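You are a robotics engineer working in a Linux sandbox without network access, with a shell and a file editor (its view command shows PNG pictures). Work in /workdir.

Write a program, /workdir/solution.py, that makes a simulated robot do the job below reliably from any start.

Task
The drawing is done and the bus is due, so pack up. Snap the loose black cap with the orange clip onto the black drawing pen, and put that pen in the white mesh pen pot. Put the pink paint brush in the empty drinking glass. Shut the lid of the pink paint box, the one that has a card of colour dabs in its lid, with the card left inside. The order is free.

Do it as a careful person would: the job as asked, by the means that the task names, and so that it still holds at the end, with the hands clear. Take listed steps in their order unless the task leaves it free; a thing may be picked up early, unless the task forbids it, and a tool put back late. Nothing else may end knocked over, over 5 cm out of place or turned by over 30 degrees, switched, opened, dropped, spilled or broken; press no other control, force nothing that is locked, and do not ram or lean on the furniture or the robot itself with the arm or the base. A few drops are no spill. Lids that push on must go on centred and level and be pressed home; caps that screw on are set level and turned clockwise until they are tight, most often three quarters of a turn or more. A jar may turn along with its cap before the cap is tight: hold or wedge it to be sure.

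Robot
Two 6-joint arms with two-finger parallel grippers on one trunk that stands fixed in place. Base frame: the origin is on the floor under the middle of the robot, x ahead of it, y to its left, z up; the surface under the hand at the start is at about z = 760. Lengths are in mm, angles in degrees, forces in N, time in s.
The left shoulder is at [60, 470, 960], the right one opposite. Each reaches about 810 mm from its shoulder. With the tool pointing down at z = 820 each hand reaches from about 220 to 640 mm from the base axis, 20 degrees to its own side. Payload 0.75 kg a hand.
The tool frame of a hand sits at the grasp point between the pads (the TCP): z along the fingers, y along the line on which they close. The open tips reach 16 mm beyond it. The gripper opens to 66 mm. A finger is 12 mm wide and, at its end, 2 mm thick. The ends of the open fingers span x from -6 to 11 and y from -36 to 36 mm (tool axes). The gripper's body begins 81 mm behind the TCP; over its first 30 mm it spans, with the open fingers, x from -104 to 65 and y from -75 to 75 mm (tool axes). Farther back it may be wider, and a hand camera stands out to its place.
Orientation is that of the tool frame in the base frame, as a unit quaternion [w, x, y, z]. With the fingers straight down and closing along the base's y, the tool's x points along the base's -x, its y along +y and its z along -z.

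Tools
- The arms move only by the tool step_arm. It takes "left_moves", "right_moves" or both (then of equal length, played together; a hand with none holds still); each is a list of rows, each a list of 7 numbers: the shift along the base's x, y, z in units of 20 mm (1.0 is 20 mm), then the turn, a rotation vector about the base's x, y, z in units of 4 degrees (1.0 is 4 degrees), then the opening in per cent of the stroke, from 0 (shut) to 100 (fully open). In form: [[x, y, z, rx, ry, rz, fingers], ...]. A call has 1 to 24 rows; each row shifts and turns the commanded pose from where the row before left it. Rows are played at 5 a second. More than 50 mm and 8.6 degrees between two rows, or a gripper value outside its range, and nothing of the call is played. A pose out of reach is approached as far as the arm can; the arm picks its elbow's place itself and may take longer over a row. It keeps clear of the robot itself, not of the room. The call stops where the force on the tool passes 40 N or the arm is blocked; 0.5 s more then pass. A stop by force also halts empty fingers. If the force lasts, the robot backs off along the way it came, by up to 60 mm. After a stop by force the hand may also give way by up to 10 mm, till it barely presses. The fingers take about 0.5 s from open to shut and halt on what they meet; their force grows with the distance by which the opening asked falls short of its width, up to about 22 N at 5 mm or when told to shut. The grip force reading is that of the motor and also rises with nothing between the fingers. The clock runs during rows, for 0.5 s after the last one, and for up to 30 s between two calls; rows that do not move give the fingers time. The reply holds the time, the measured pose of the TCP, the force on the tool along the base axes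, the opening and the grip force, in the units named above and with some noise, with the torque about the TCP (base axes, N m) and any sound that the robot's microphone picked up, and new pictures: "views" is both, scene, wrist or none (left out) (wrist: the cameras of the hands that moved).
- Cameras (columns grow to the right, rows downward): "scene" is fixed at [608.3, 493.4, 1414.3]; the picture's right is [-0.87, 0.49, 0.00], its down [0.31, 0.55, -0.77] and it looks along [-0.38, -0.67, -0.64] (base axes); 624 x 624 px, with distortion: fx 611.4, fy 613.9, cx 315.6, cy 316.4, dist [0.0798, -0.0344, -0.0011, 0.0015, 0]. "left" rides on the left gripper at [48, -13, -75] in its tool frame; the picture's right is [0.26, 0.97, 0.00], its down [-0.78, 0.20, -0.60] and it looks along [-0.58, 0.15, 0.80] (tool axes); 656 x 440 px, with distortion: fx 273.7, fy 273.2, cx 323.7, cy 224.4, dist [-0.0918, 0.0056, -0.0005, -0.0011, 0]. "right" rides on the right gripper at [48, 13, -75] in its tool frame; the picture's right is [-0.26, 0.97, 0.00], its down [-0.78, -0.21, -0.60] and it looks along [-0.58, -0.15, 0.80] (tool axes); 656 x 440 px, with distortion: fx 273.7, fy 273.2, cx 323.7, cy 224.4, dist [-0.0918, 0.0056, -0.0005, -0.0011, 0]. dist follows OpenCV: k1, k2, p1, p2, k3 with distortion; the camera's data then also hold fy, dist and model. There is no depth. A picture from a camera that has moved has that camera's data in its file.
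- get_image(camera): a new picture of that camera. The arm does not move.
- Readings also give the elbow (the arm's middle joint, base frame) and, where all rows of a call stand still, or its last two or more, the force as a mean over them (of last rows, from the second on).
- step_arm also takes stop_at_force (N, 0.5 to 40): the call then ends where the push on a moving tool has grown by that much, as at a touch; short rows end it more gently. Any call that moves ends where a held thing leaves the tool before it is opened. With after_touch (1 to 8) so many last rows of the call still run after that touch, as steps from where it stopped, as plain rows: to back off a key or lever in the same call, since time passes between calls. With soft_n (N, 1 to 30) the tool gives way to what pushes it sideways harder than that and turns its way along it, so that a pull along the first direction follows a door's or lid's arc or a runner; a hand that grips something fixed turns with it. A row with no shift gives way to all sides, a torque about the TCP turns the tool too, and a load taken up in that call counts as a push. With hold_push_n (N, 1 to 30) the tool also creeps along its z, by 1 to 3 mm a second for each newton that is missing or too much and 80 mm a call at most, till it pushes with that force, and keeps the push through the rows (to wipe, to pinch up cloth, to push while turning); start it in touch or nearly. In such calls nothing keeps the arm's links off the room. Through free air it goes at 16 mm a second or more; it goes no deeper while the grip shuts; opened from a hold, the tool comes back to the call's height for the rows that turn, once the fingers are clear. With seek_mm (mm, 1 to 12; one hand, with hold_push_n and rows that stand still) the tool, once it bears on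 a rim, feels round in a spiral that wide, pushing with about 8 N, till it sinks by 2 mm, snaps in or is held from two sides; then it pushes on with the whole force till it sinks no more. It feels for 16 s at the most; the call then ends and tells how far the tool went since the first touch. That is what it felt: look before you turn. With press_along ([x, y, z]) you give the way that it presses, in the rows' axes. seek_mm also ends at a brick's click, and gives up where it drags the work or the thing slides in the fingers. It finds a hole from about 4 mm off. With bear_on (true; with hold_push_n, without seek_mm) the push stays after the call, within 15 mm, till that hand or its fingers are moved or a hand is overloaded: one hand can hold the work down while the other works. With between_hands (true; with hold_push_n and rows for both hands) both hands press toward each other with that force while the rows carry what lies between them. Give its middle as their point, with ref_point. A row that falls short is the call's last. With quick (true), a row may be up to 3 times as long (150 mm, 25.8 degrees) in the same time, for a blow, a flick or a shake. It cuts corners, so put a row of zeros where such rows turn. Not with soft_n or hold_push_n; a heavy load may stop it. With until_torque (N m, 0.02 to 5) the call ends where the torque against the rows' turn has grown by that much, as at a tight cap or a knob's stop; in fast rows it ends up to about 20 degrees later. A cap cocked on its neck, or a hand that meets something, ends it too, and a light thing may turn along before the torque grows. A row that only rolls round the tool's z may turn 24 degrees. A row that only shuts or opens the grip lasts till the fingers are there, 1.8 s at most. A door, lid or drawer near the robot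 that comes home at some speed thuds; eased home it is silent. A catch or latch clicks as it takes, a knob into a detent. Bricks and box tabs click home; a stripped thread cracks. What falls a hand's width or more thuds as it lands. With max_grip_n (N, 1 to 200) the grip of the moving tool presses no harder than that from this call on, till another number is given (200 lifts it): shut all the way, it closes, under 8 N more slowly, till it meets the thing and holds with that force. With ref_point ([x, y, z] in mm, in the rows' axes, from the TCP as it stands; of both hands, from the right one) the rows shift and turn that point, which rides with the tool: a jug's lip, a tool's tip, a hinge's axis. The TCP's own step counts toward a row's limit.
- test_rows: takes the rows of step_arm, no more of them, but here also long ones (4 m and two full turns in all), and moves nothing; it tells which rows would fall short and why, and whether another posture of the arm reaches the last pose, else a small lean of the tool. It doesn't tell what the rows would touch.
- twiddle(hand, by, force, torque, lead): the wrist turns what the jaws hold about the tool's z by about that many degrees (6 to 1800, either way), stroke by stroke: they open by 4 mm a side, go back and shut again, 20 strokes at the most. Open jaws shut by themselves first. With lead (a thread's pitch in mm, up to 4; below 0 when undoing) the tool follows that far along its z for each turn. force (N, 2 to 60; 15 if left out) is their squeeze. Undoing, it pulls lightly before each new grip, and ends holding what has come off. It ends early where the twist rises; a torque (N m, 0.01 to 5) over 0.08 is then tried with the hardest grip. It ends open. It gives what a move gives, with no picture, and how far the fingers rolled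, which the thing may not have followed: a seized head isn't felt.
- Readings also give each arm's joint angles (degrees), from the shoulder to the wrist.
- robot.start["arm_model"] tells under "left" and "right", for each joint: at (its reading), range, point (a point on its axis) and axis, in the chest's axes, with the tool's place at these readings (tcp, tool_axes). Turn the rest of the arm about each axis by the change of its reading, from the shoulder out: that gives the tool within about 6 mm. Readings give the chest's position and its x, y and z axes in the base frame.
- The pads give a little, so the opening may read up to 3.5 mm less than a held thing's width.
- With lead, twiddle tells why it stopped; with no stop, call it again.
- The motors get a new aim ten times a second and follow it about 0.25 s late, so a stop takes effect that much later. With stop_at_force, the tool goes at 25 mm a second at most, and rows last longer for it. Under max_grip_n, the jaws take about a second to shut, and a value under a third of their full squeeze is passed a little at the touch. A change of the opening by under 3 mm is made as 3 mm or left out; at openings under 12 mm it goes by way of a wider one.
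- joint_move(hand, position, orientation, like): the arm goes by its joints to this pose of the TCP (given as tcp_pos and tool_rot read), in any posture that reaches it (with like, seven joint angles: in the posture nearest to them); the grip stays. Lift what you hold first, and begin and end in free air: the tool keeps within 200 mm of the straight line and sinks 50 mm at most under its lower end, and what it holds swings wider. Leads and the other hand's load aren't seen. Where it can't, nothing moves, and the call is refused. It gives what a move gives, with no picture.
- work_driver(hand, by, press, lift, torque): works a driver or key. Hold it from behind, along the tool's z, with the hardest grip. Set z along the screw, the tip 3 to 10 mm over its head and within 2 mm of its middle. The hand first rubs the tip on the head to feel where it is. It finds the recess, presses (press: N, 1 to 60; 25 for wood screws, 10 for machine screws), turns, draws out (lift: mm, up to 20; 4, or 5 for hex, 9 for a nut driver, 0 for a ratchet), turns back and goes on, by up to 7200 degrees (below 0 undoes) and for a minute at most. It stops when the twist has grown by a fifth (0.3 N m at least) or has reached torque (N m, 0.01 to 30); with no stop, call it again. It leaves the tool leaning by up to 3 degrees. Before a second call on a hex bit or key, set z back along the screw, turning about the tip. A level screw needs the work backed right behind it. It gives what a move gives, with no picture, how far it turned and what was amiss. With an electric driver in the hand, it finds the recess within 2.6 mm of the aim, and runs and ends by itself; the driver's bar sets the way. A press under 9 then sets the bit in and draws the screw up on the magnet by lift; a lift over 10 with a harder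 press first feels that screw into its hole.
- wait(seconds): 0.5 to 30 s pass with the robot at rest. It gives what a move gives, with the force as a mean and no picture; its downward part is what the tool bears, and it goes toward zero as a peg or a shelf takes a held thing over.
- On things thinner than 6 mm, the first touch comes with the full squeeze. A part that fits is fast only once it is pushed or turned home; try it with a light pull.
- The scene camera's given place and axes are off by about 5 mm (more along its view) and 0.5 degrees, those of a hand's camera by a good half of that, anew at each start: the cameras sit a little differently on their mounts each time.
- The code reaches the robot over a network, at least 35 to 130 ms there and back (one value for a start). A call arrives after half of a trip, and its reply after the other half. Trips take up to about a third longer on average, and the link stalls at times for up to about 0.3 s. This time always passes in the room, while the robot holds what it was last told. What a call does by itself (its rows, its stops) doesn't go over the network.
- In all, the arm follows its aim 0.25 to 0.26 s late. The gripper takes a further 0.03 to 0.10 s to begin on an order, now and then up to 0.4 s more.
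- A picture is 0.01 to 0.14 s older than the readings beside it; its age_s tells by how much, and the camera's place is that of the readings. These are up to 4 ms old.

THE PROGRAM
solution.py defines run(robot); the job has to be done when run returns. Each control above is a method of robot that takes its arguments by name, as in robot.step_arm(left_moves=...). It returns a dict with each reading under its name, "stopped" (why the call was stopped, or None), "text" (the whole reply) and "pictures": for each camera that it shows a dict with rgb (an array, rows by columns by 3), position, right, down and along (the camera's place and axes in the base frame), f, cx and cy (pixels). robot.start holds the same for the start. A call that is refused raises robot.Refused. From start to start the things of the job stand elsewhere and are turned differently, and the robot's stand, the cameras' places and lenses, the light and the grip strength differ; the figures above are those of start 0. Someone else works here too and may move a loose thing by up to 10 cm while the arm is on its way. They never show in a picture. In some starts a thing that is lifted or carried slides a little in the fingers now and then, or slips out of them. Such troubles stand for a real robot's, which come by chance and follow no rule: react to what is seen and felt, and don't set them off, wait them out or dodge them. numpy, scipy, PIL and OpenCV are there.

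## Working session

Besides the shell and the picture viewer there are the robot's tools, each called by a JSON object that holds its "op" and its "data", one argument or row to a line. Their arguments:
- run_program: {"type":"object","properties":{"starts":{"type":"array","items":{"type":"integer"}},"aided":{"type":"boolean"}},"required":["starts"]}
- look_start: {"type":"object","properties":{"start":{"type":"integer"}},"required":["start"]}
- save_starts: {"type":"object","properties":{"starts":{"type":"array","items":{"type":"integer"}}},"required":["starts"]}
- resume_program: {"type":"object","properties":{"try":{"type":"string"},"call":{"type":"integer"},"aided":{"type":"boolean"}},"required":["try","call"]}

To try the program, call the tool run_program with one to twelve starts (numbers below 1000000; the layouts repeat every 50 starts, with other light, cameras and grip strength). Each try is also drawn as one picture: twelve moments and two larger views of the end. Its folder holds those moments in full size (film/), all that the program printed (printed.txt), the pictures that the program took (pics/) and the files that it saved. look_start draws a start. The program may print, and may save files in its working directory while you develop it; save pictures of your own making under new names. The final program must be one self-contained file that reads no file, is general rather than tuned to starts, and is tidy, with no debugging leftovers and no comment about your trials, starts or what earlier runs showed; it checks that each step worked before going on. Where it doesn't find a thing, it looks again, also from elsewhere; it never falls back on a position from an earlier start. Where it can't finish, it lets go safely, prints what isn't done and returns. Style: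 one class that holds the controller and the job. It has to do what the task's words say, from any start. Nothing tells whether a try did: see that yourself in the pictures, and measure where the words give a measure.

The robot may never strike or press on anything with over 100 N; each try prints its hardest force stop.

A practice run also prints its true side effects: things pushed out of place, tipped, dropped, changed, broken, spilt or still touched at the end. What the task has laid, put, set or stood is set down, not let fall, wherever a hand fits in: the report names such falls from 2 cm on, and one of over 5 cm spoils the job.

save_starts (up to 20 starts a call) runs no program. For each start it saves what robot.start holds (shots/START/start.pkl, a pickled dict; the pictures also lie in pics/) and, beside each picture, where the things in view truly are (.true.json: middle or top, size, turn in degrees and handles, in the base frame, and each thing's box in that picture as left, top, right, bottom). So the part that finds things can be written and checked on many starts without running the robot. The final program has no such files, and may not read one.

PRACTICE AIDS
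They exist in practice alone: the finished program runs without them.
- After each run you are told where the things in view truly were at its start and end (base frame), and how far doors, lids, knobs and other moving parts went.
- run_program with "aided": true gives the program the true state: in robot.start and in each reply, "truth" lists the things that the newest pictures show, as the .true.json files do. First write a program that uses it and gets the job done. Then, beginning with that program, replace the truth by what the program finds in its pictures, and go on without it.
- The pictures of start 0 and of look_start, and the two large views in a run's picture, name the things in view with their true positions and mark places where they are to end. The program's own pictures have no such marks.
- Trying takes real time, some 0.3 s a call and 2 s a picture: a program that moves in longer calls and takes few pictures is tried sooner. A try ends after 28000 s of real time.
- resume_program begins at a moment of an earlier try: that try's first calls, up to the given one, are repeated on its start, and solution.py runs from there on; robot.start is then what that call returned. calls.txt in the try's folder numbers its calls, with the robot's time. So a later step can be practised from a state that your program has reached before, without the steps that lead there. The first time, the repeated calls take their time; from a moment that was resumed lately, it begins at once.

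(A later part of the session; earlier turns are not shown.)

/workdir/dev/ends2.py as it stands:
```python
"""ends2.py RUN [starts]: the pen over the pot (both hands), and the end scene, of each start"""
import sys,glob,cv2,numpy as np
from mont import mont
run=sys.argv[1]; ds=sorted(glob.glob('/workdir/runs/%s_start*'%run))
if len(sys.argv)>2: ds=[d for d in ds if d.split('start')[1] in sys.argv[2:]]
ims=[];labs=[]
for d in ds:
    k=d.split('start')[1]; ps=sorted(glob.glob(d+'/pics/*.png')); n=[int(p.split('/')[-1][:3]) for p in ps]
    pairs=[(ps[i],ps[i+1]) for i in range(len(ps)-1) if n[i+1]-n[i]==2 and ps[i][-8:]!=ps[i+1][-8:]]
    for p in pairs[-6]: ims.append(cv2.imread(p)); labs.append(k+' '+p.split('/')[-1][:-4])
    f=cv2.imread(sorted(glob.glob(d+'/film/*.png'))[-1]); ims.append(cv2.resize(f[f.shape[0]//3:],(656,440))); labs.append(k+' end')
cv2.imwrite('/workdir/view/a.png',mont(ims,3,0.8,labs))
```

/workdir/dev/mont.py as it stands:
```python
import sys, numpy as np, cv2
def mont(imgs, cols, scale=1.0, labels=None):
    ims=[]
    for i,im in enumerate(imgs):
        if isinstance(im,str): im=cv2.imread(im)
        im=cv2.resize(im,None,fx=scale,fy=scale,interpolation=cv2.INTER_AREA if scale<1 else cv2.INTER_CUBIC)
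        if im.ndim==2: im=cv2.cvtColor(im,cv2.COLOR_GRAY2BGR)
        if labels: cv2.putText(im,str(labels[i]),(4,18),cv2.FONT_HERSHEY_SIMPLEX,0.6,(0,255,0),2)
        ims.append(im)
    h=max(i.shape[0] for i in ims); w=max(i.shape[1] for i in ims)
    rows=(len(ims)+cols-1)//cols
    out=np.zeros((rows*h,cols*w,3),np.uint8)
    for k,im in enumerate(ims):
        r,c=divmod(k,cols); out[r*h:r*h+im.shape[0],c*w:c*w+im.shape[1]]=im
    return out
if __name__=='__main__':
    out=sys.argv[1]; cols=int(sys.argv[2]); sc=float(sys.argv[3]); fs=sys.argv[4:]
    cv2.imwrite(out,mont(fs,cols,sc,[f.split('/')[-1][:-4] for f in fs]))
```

View /workdir/view/b.png

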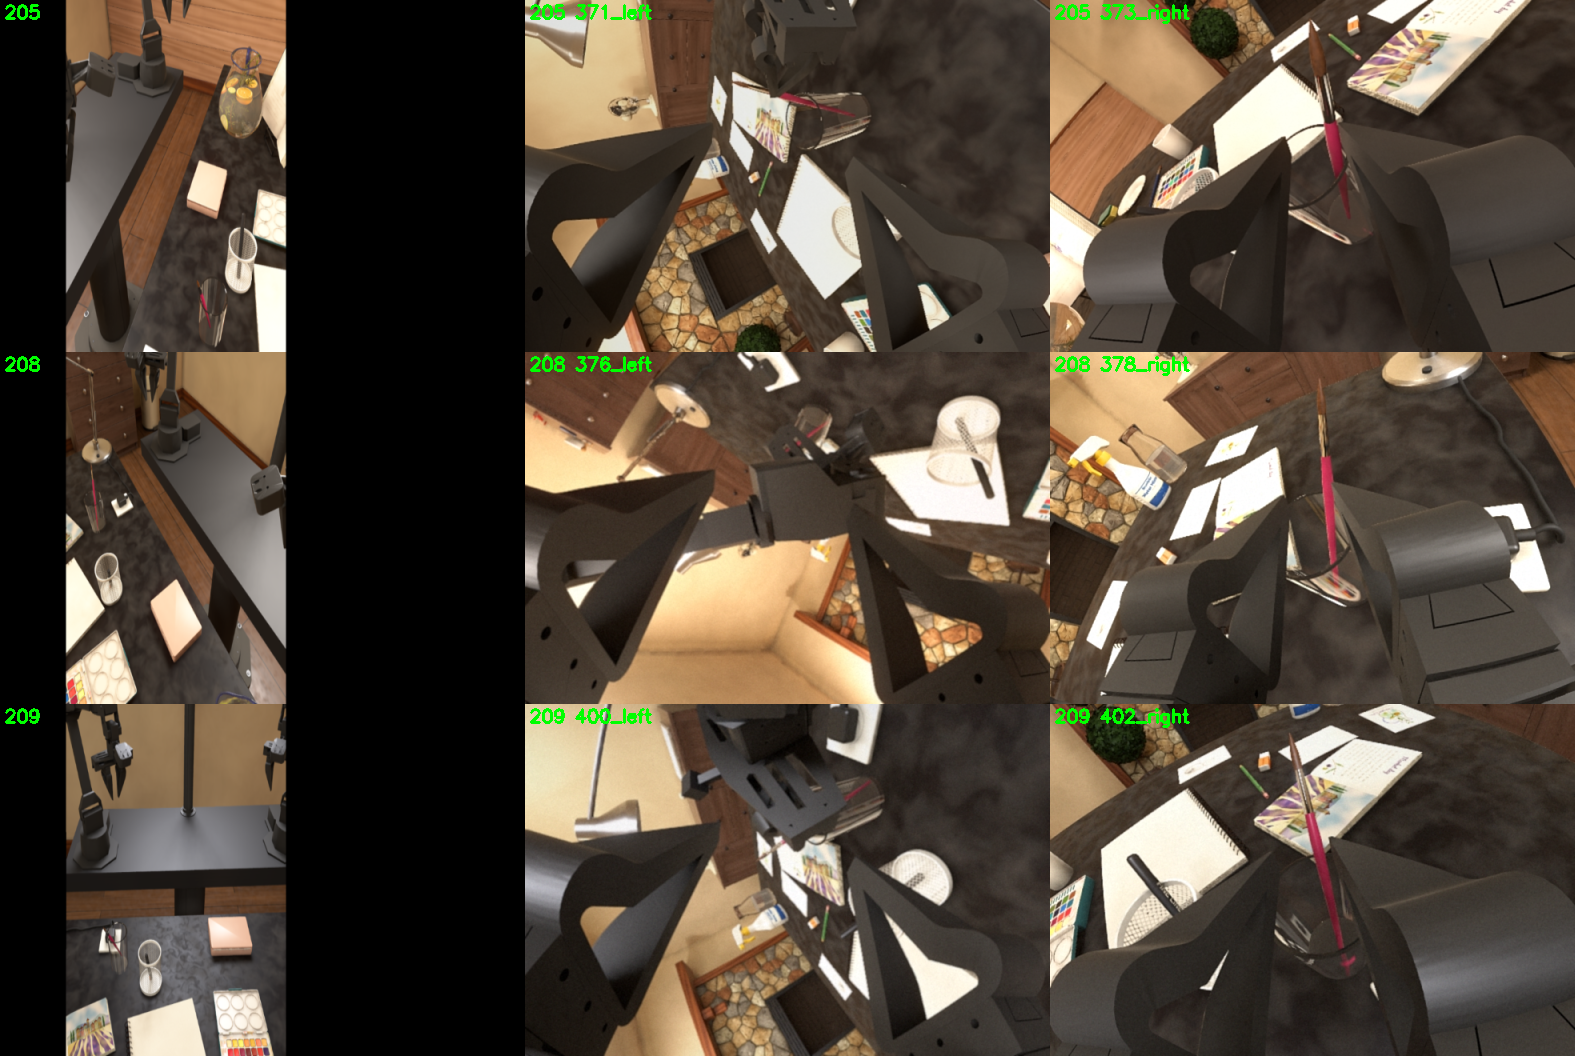

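View /workdir/view/a.png

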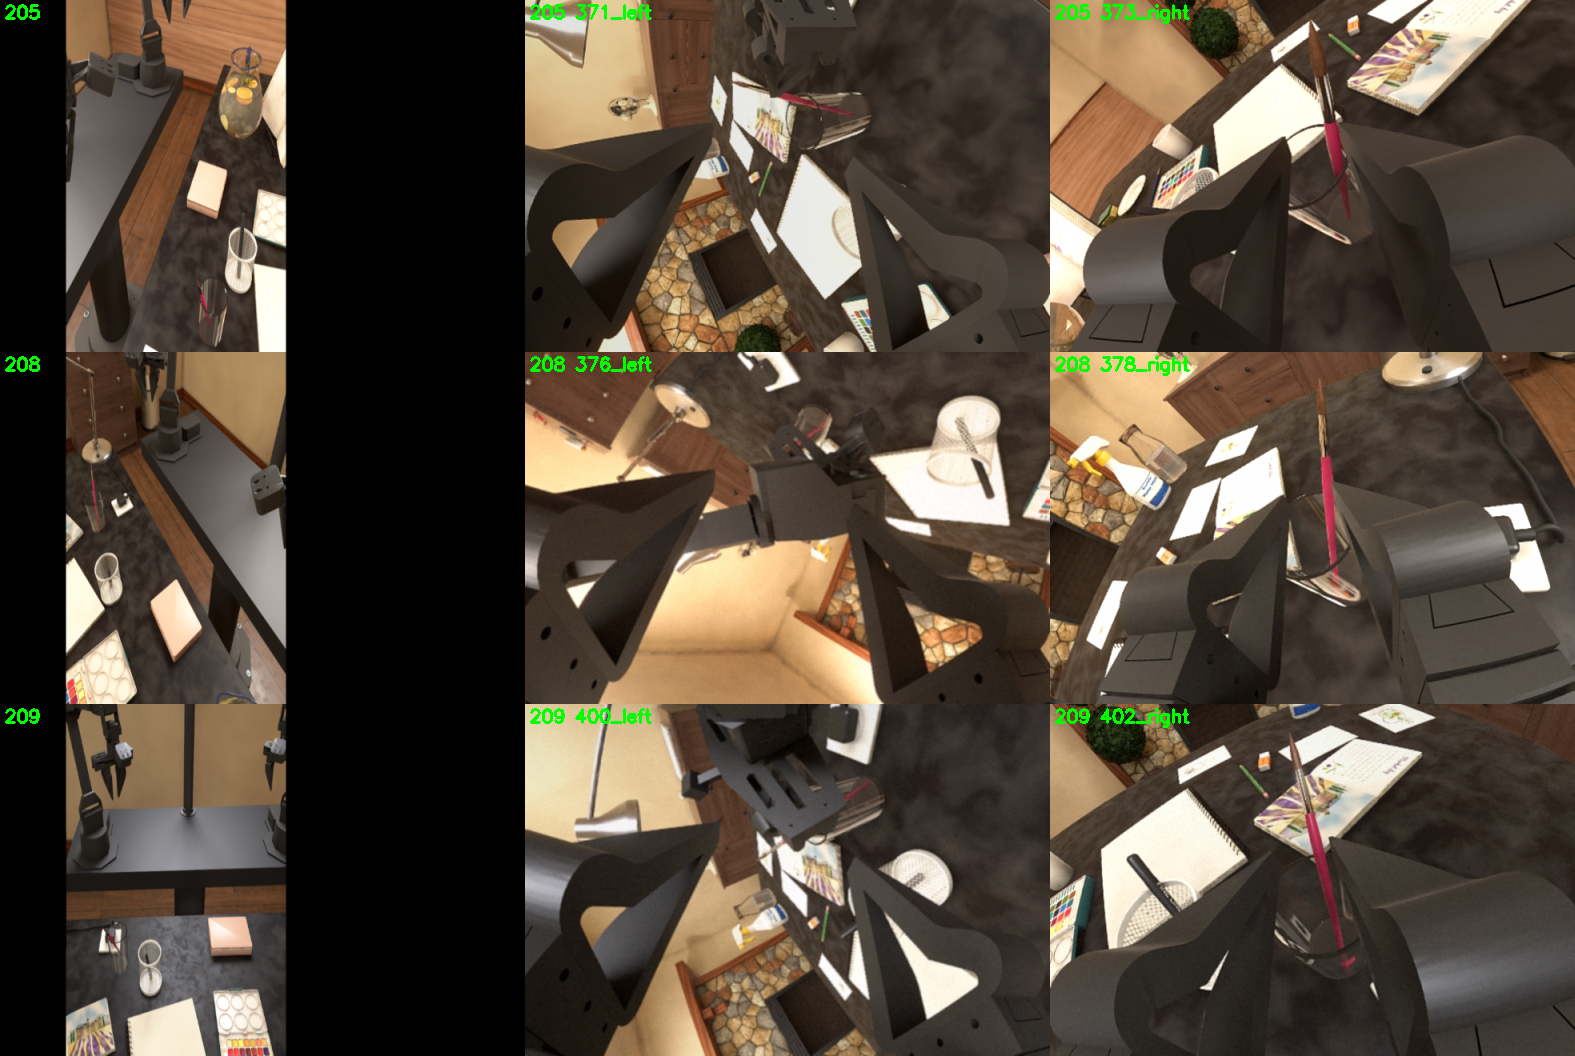

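```bash
cd /workdir/dev; export OMP_NUM_THREADS=1; for k in 210 211 212; do ls ../runs/052_start$k/pics/*.png | sed 's/.*\///; s/.png//' | tail -32 | tr '\n' ' '; echo; done
```

```text
177_right 189_left 205_right 208_left 213_left 248_right 251_right 256_right 260_right 264_right 266_left 270_right 272_left 277_right 279_left 283_right 288_right 291_right 294_right 299_right 304_right 307_right 312_right 315_right 321_right 333_left 336_left 338_right 348_left 350_right 355_left 357_right 
204_left 208_left 246_right 251_right 256_right 262_left 265_right 269_right 293_left 297_left 299_right 303_left 305_right 311_left 313_right 318_right 322_right 325_right 329_right 333_right 336_right 339_right 343_right 346_right 353_right 364_left 369_left 371_right 379_left 381_right 386_left 388_right 
202_right 205_left 210_left 237_right 241_right 246_right 254_left 257_right 262_right 265_right 269_right 287_left 292_left 294_right 302_left 304_right 309_left 311_right 317_right 321_right 325_right 329_right 333_right 337_right 342_right 353_left 356_left 358_right 365_left 367_right 372_left 374_right 
```

```bash
cd /workdir/dev; export OMP_NUM_THREADS=1; sed -i 's/for p in pairs\[-6\]:/print(k,[(a.split("\/")[-1][:5],b.split("\/")[-1][:5]) for a,b in pairs])\n    for p in pairs[0]:/' ends2.py; python3 ends2.py 052 211 212 213 214 215 && cp ../view/a.png ../view/b.png && python3 ends2.py 052 216 217 218 219 210
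```

```text
211 [('297_l', '299_r'), ('303_l', '305_r'), ('311_l', '313_r'), ('369_l', '371_r'), ('379_l', '381_r'), ('386_l', '388_r')]
212 [('292_l', '294_r'), ('302_l', '304_r'), ('309_l', '311_r'), ('356_l', '358_r'), ('365_l', '367_r'), ('372_l', '374_r')]
213 [('297_l', '299_r'), ('314_l', '316_r'), ('323_l', '325_r'), ('330_l', '332_r'), ('378_l', '380_r'), ('385_l', '387_r'), ('392_l', '394_r')]
214 [('291_l', '293_r'), ('305_l', '307_r'), ('312_l', '314_r'), ('359_l', '361_r'), ('368_l', '370_r'), ('375_l', '377_r')]
215 [('296_l', '298_r'), ('303_l', '305_r'), ('311_l', '313_r'), ('371_l', '373_r'), ('381_l', '383_r')]
210 [('264_r', '266_l'), ('270_r', '272_l'), ('277_r', '279_l'), ('336_l', '338_r'), ('348_l', '350_r'), ('355_l', '357_r')]
216 [('287_r', '289_l'), ('296_r', '298_l'), ('304_r', '306_l'), ('350_l', '352_r'), ('365_l', '367_r')]
217 [('305_r', '307_l'), ('318_r', '320_l'), ('326_r', '328_l'), ('370_l', '372_r'), ('378_l', '380_r'), ('385_l', '387_r')]
218 [('301_r', '303_l'), ('307_r', '309_l'), ('314_r', '316_l'), ('361_l', '363_r'), ('369_l', '371_r')]
219 [('293_l', '295_r'), ('306_l', '308_r'), ('313_l', '315_r'), ('361_l', '363_r'), ('371_l', '373_r'), ('378_l', '380_r')]
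```

```bash
cd /workdir/runs; for k in 210 211 212 213 214 215 216 217 218 219; do echo $k $(ls 052_start$k/pics/*.png | wc -l) $(grep -c get_image 052_start$k/calls.txt) $(ls 052_start$k/pics/*.png | sed 's/.*\///; s/.png//' | tail -6 | tr '\n' ' '); done; tail -12 052_start215/calls.txt | tr '\n' ';'
```

```text
210 72 69 336_left 338_right 348_left 350_right 355_left 357_right
211 76 73 369_left 371_right 379_left 381_right 386_left 388_right
212 74 71 356_left 358_right 365_left 367_right 372_left 374_right
213 78 75 378_left 380_right 385_left 387_right 392_left 394_right
214 72 69 359_left 361_right 368_left 370_right 375_left 377_right
215 75 72 371_left 373_right 381_left 383_right 388_left 391_right
216 72 69 350_left 352_right 357_left 360_right 365_left 367_right
217 75 72 370_left 372_right 378_left 380_right 385_left 387_right
218 78 75 361_left 363_right 369_left 371_right 376_left 379_right
219 72 69 361_left 363_right 371_left 373_right 378_left 380_right
336 759.0 s get_image;337 760.1 s wait;338 760.2 s get_image;339 761.3 s step_arm;340 762.3 s step_arm;341 764.4 s step_arm;342 765.5 s wait;343 765.6 s get_image;344 766.7 s wait;345 766.8 s get_image;346 771.6 s step_arm;347 777.0 s step_arm;
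```

View /workdir/view/b.png

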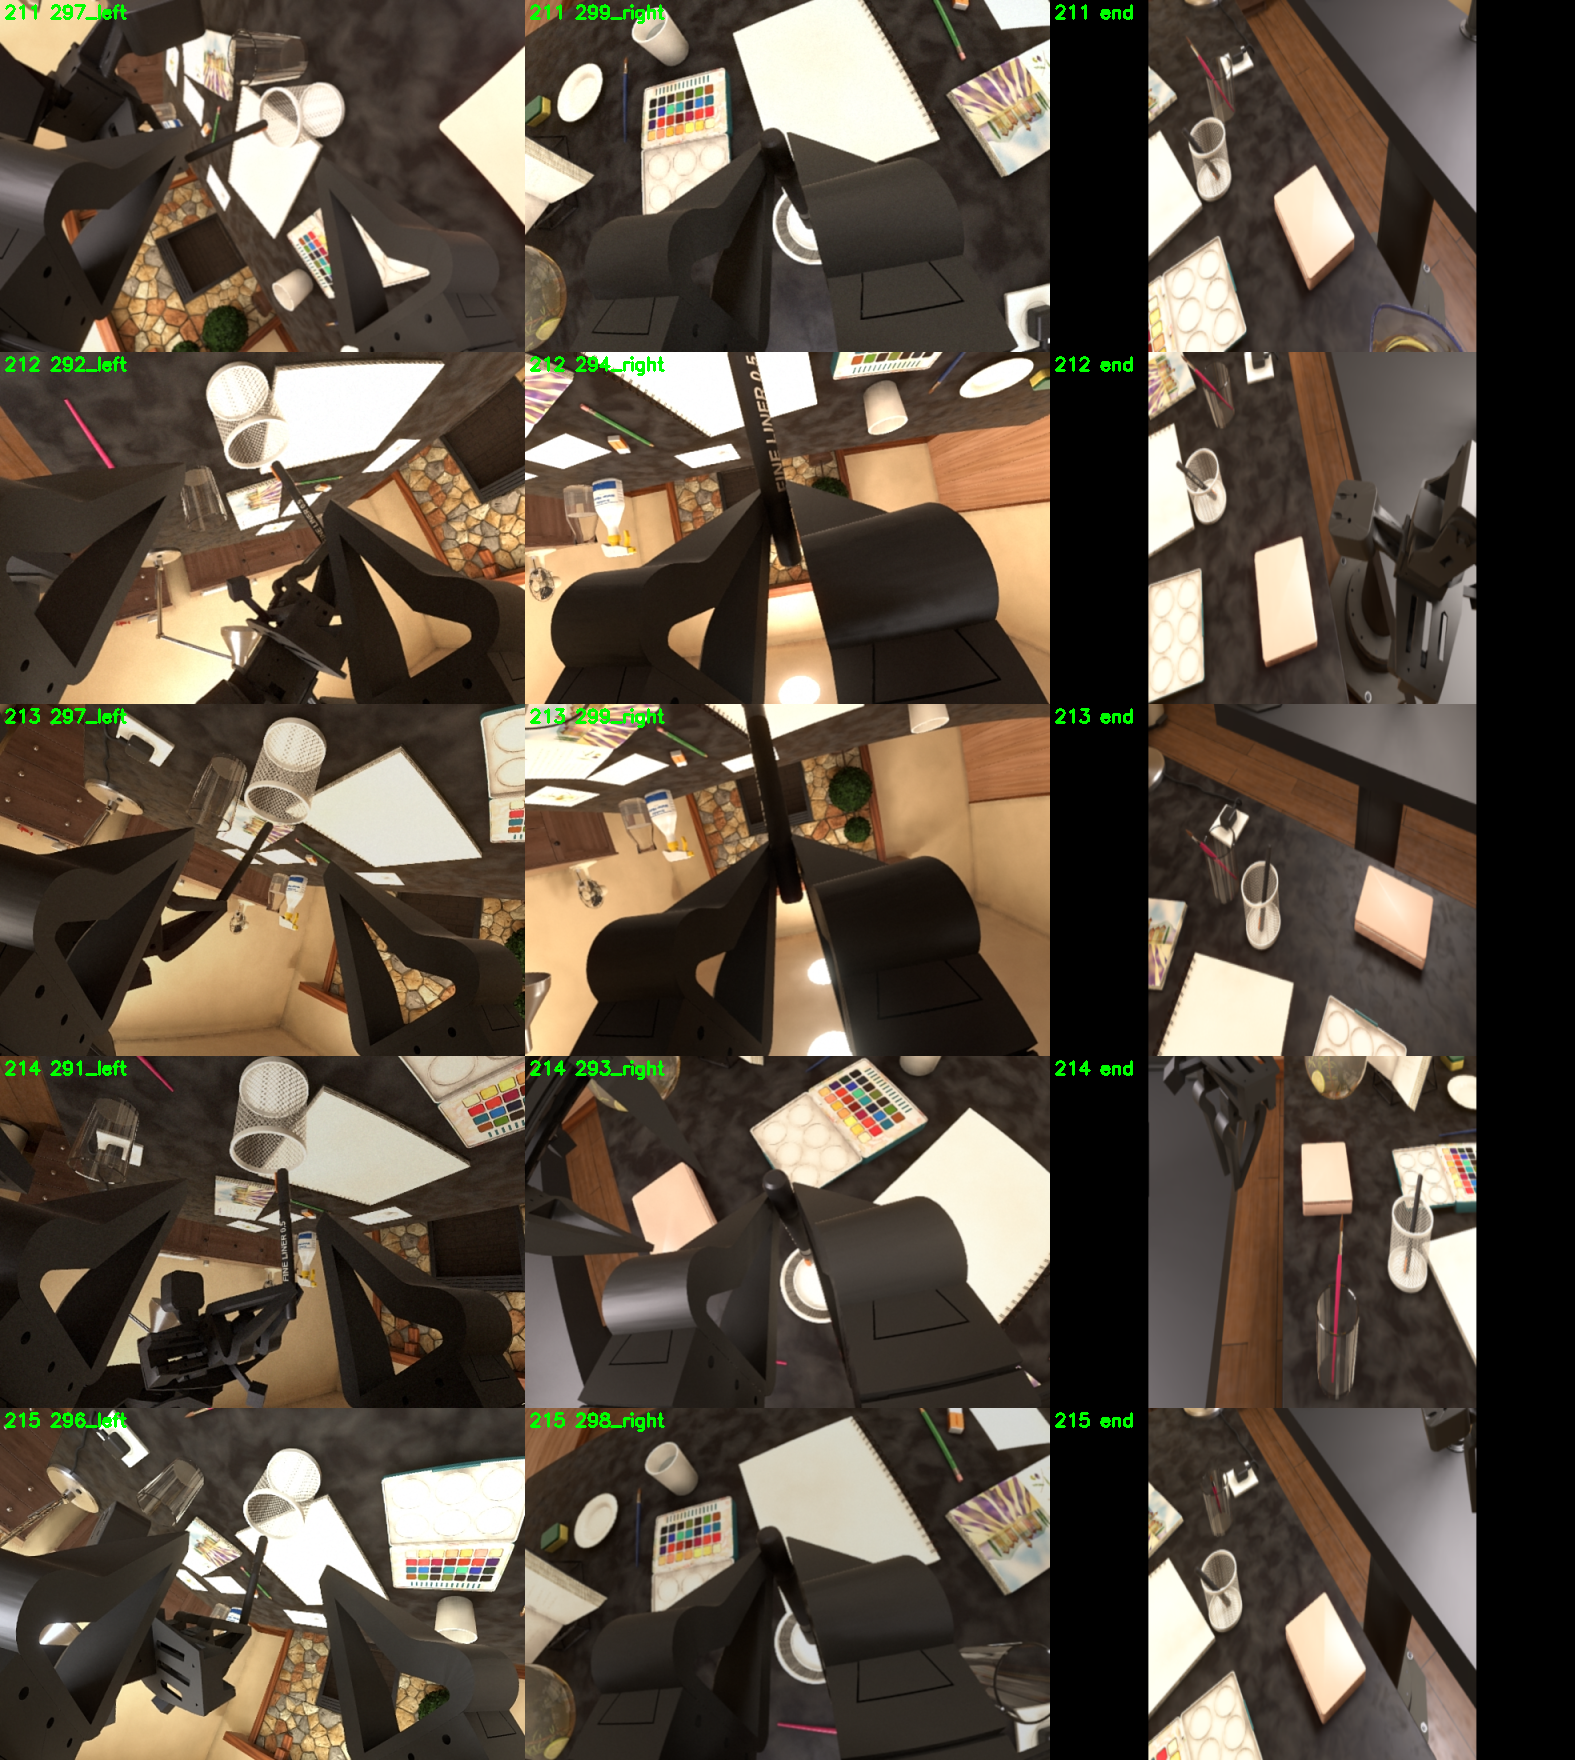

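View /workdir/view/a.png

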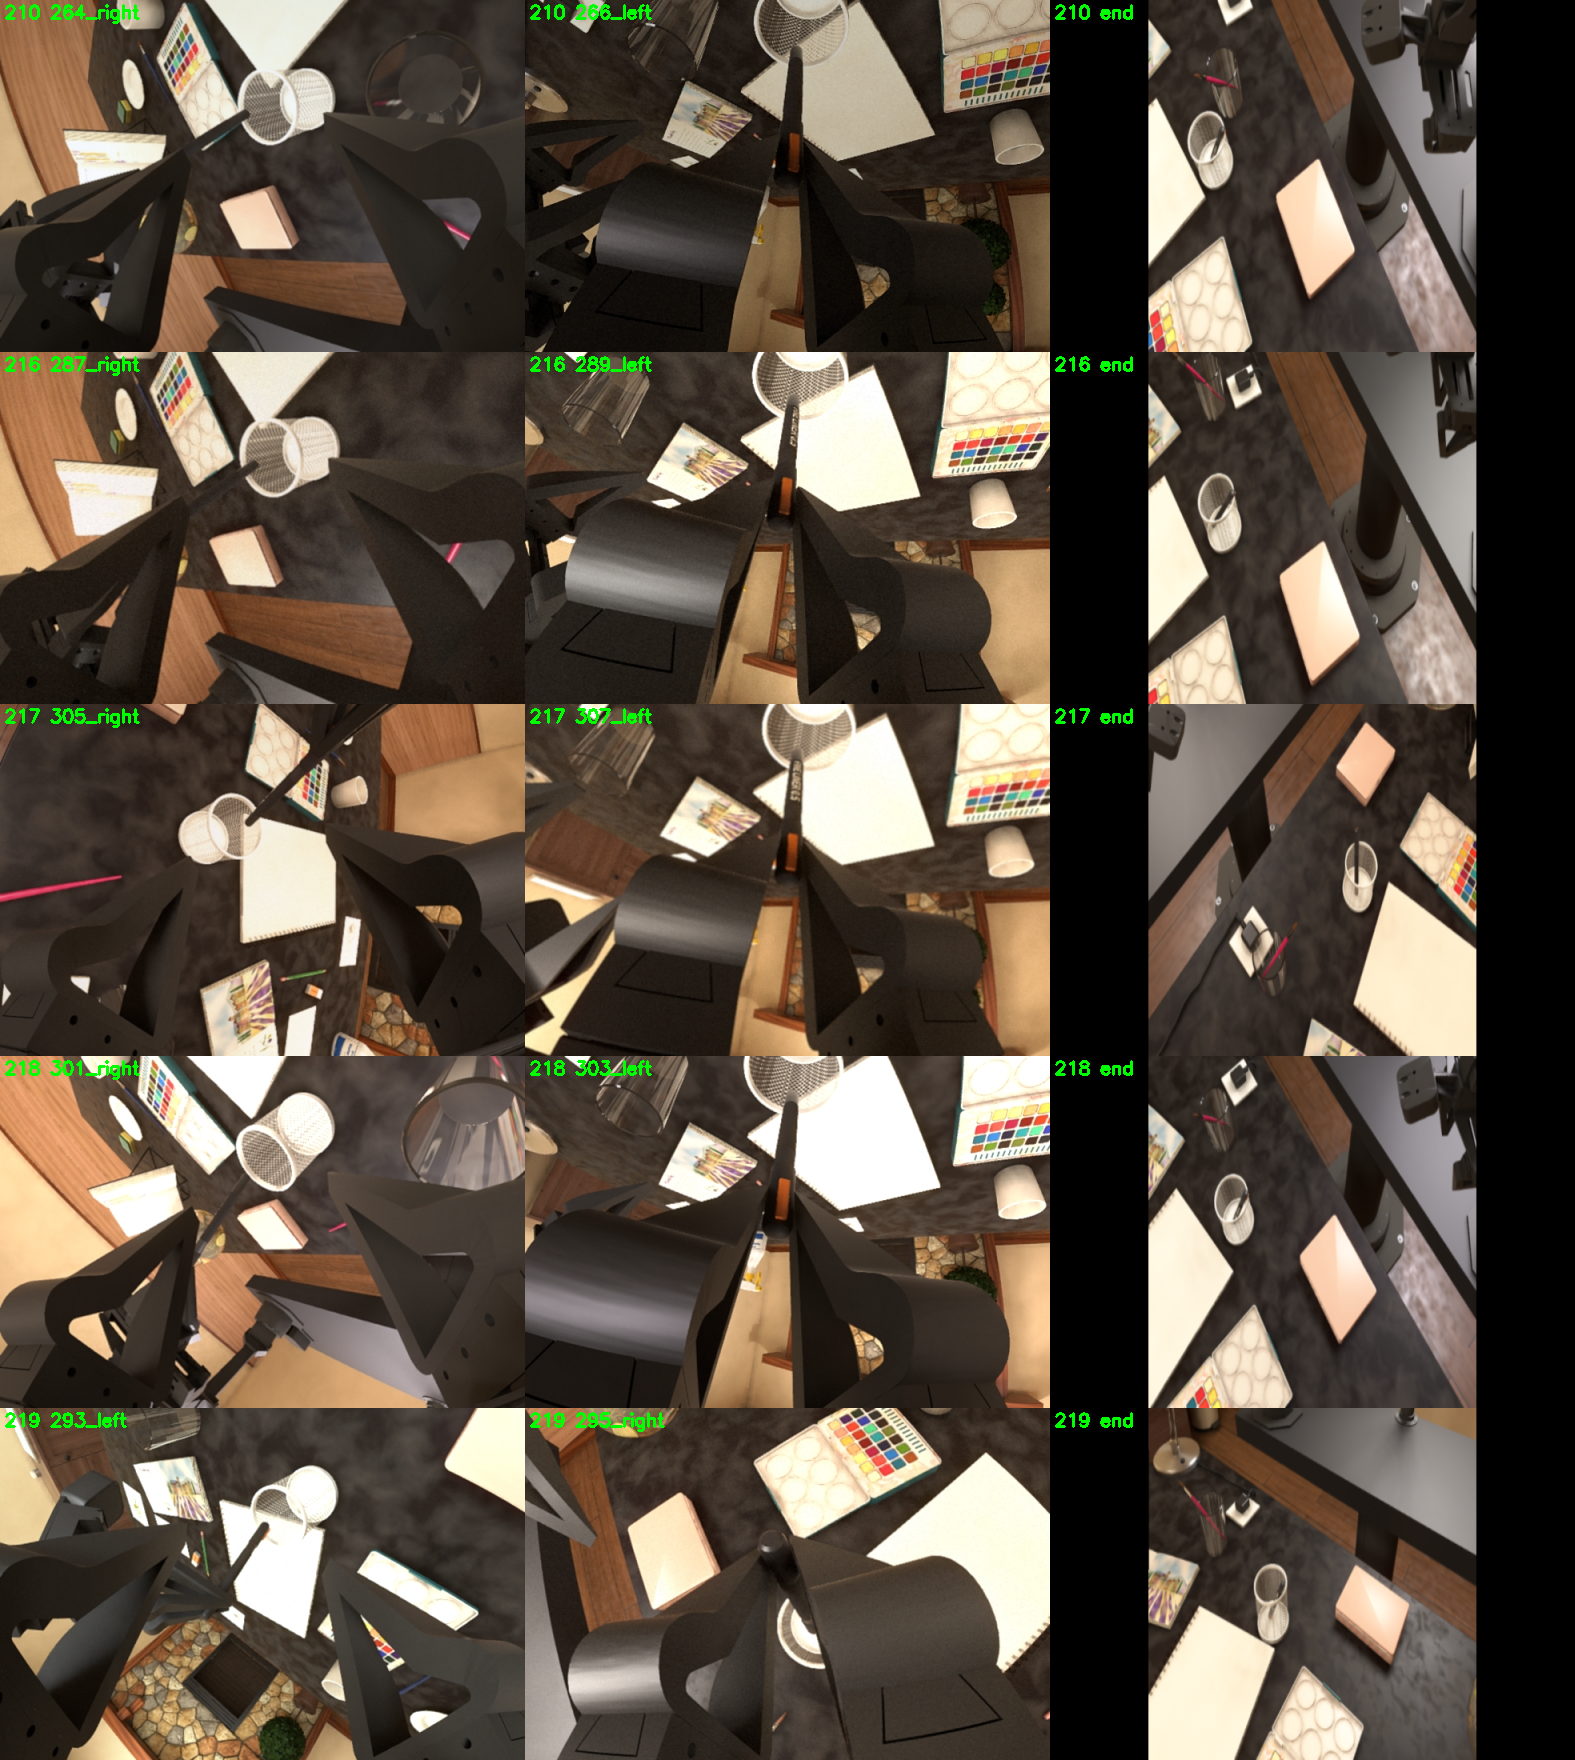

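```bash
cd /workdir; cmp dev/core.py solution.py && echo same; grep -nE '#|"""' solution.py | grep -iE 'trial|earlier run|start [0-9]|debug|todo|practice|truth' ; grep -nE 'open\(|pickle|imread|imwrite|import ' solution.py; awk 'length>120' solution.py | wc -l
```

```text
same
6:import collections
7:import contextlib
8:import itertools
9:from types import SimpleNamespace as Record
11:import cv2
12:import numpy as np
13:from scipy.optimize import least_squares
14:from scipy.spatial.transform import Rotation
0
```

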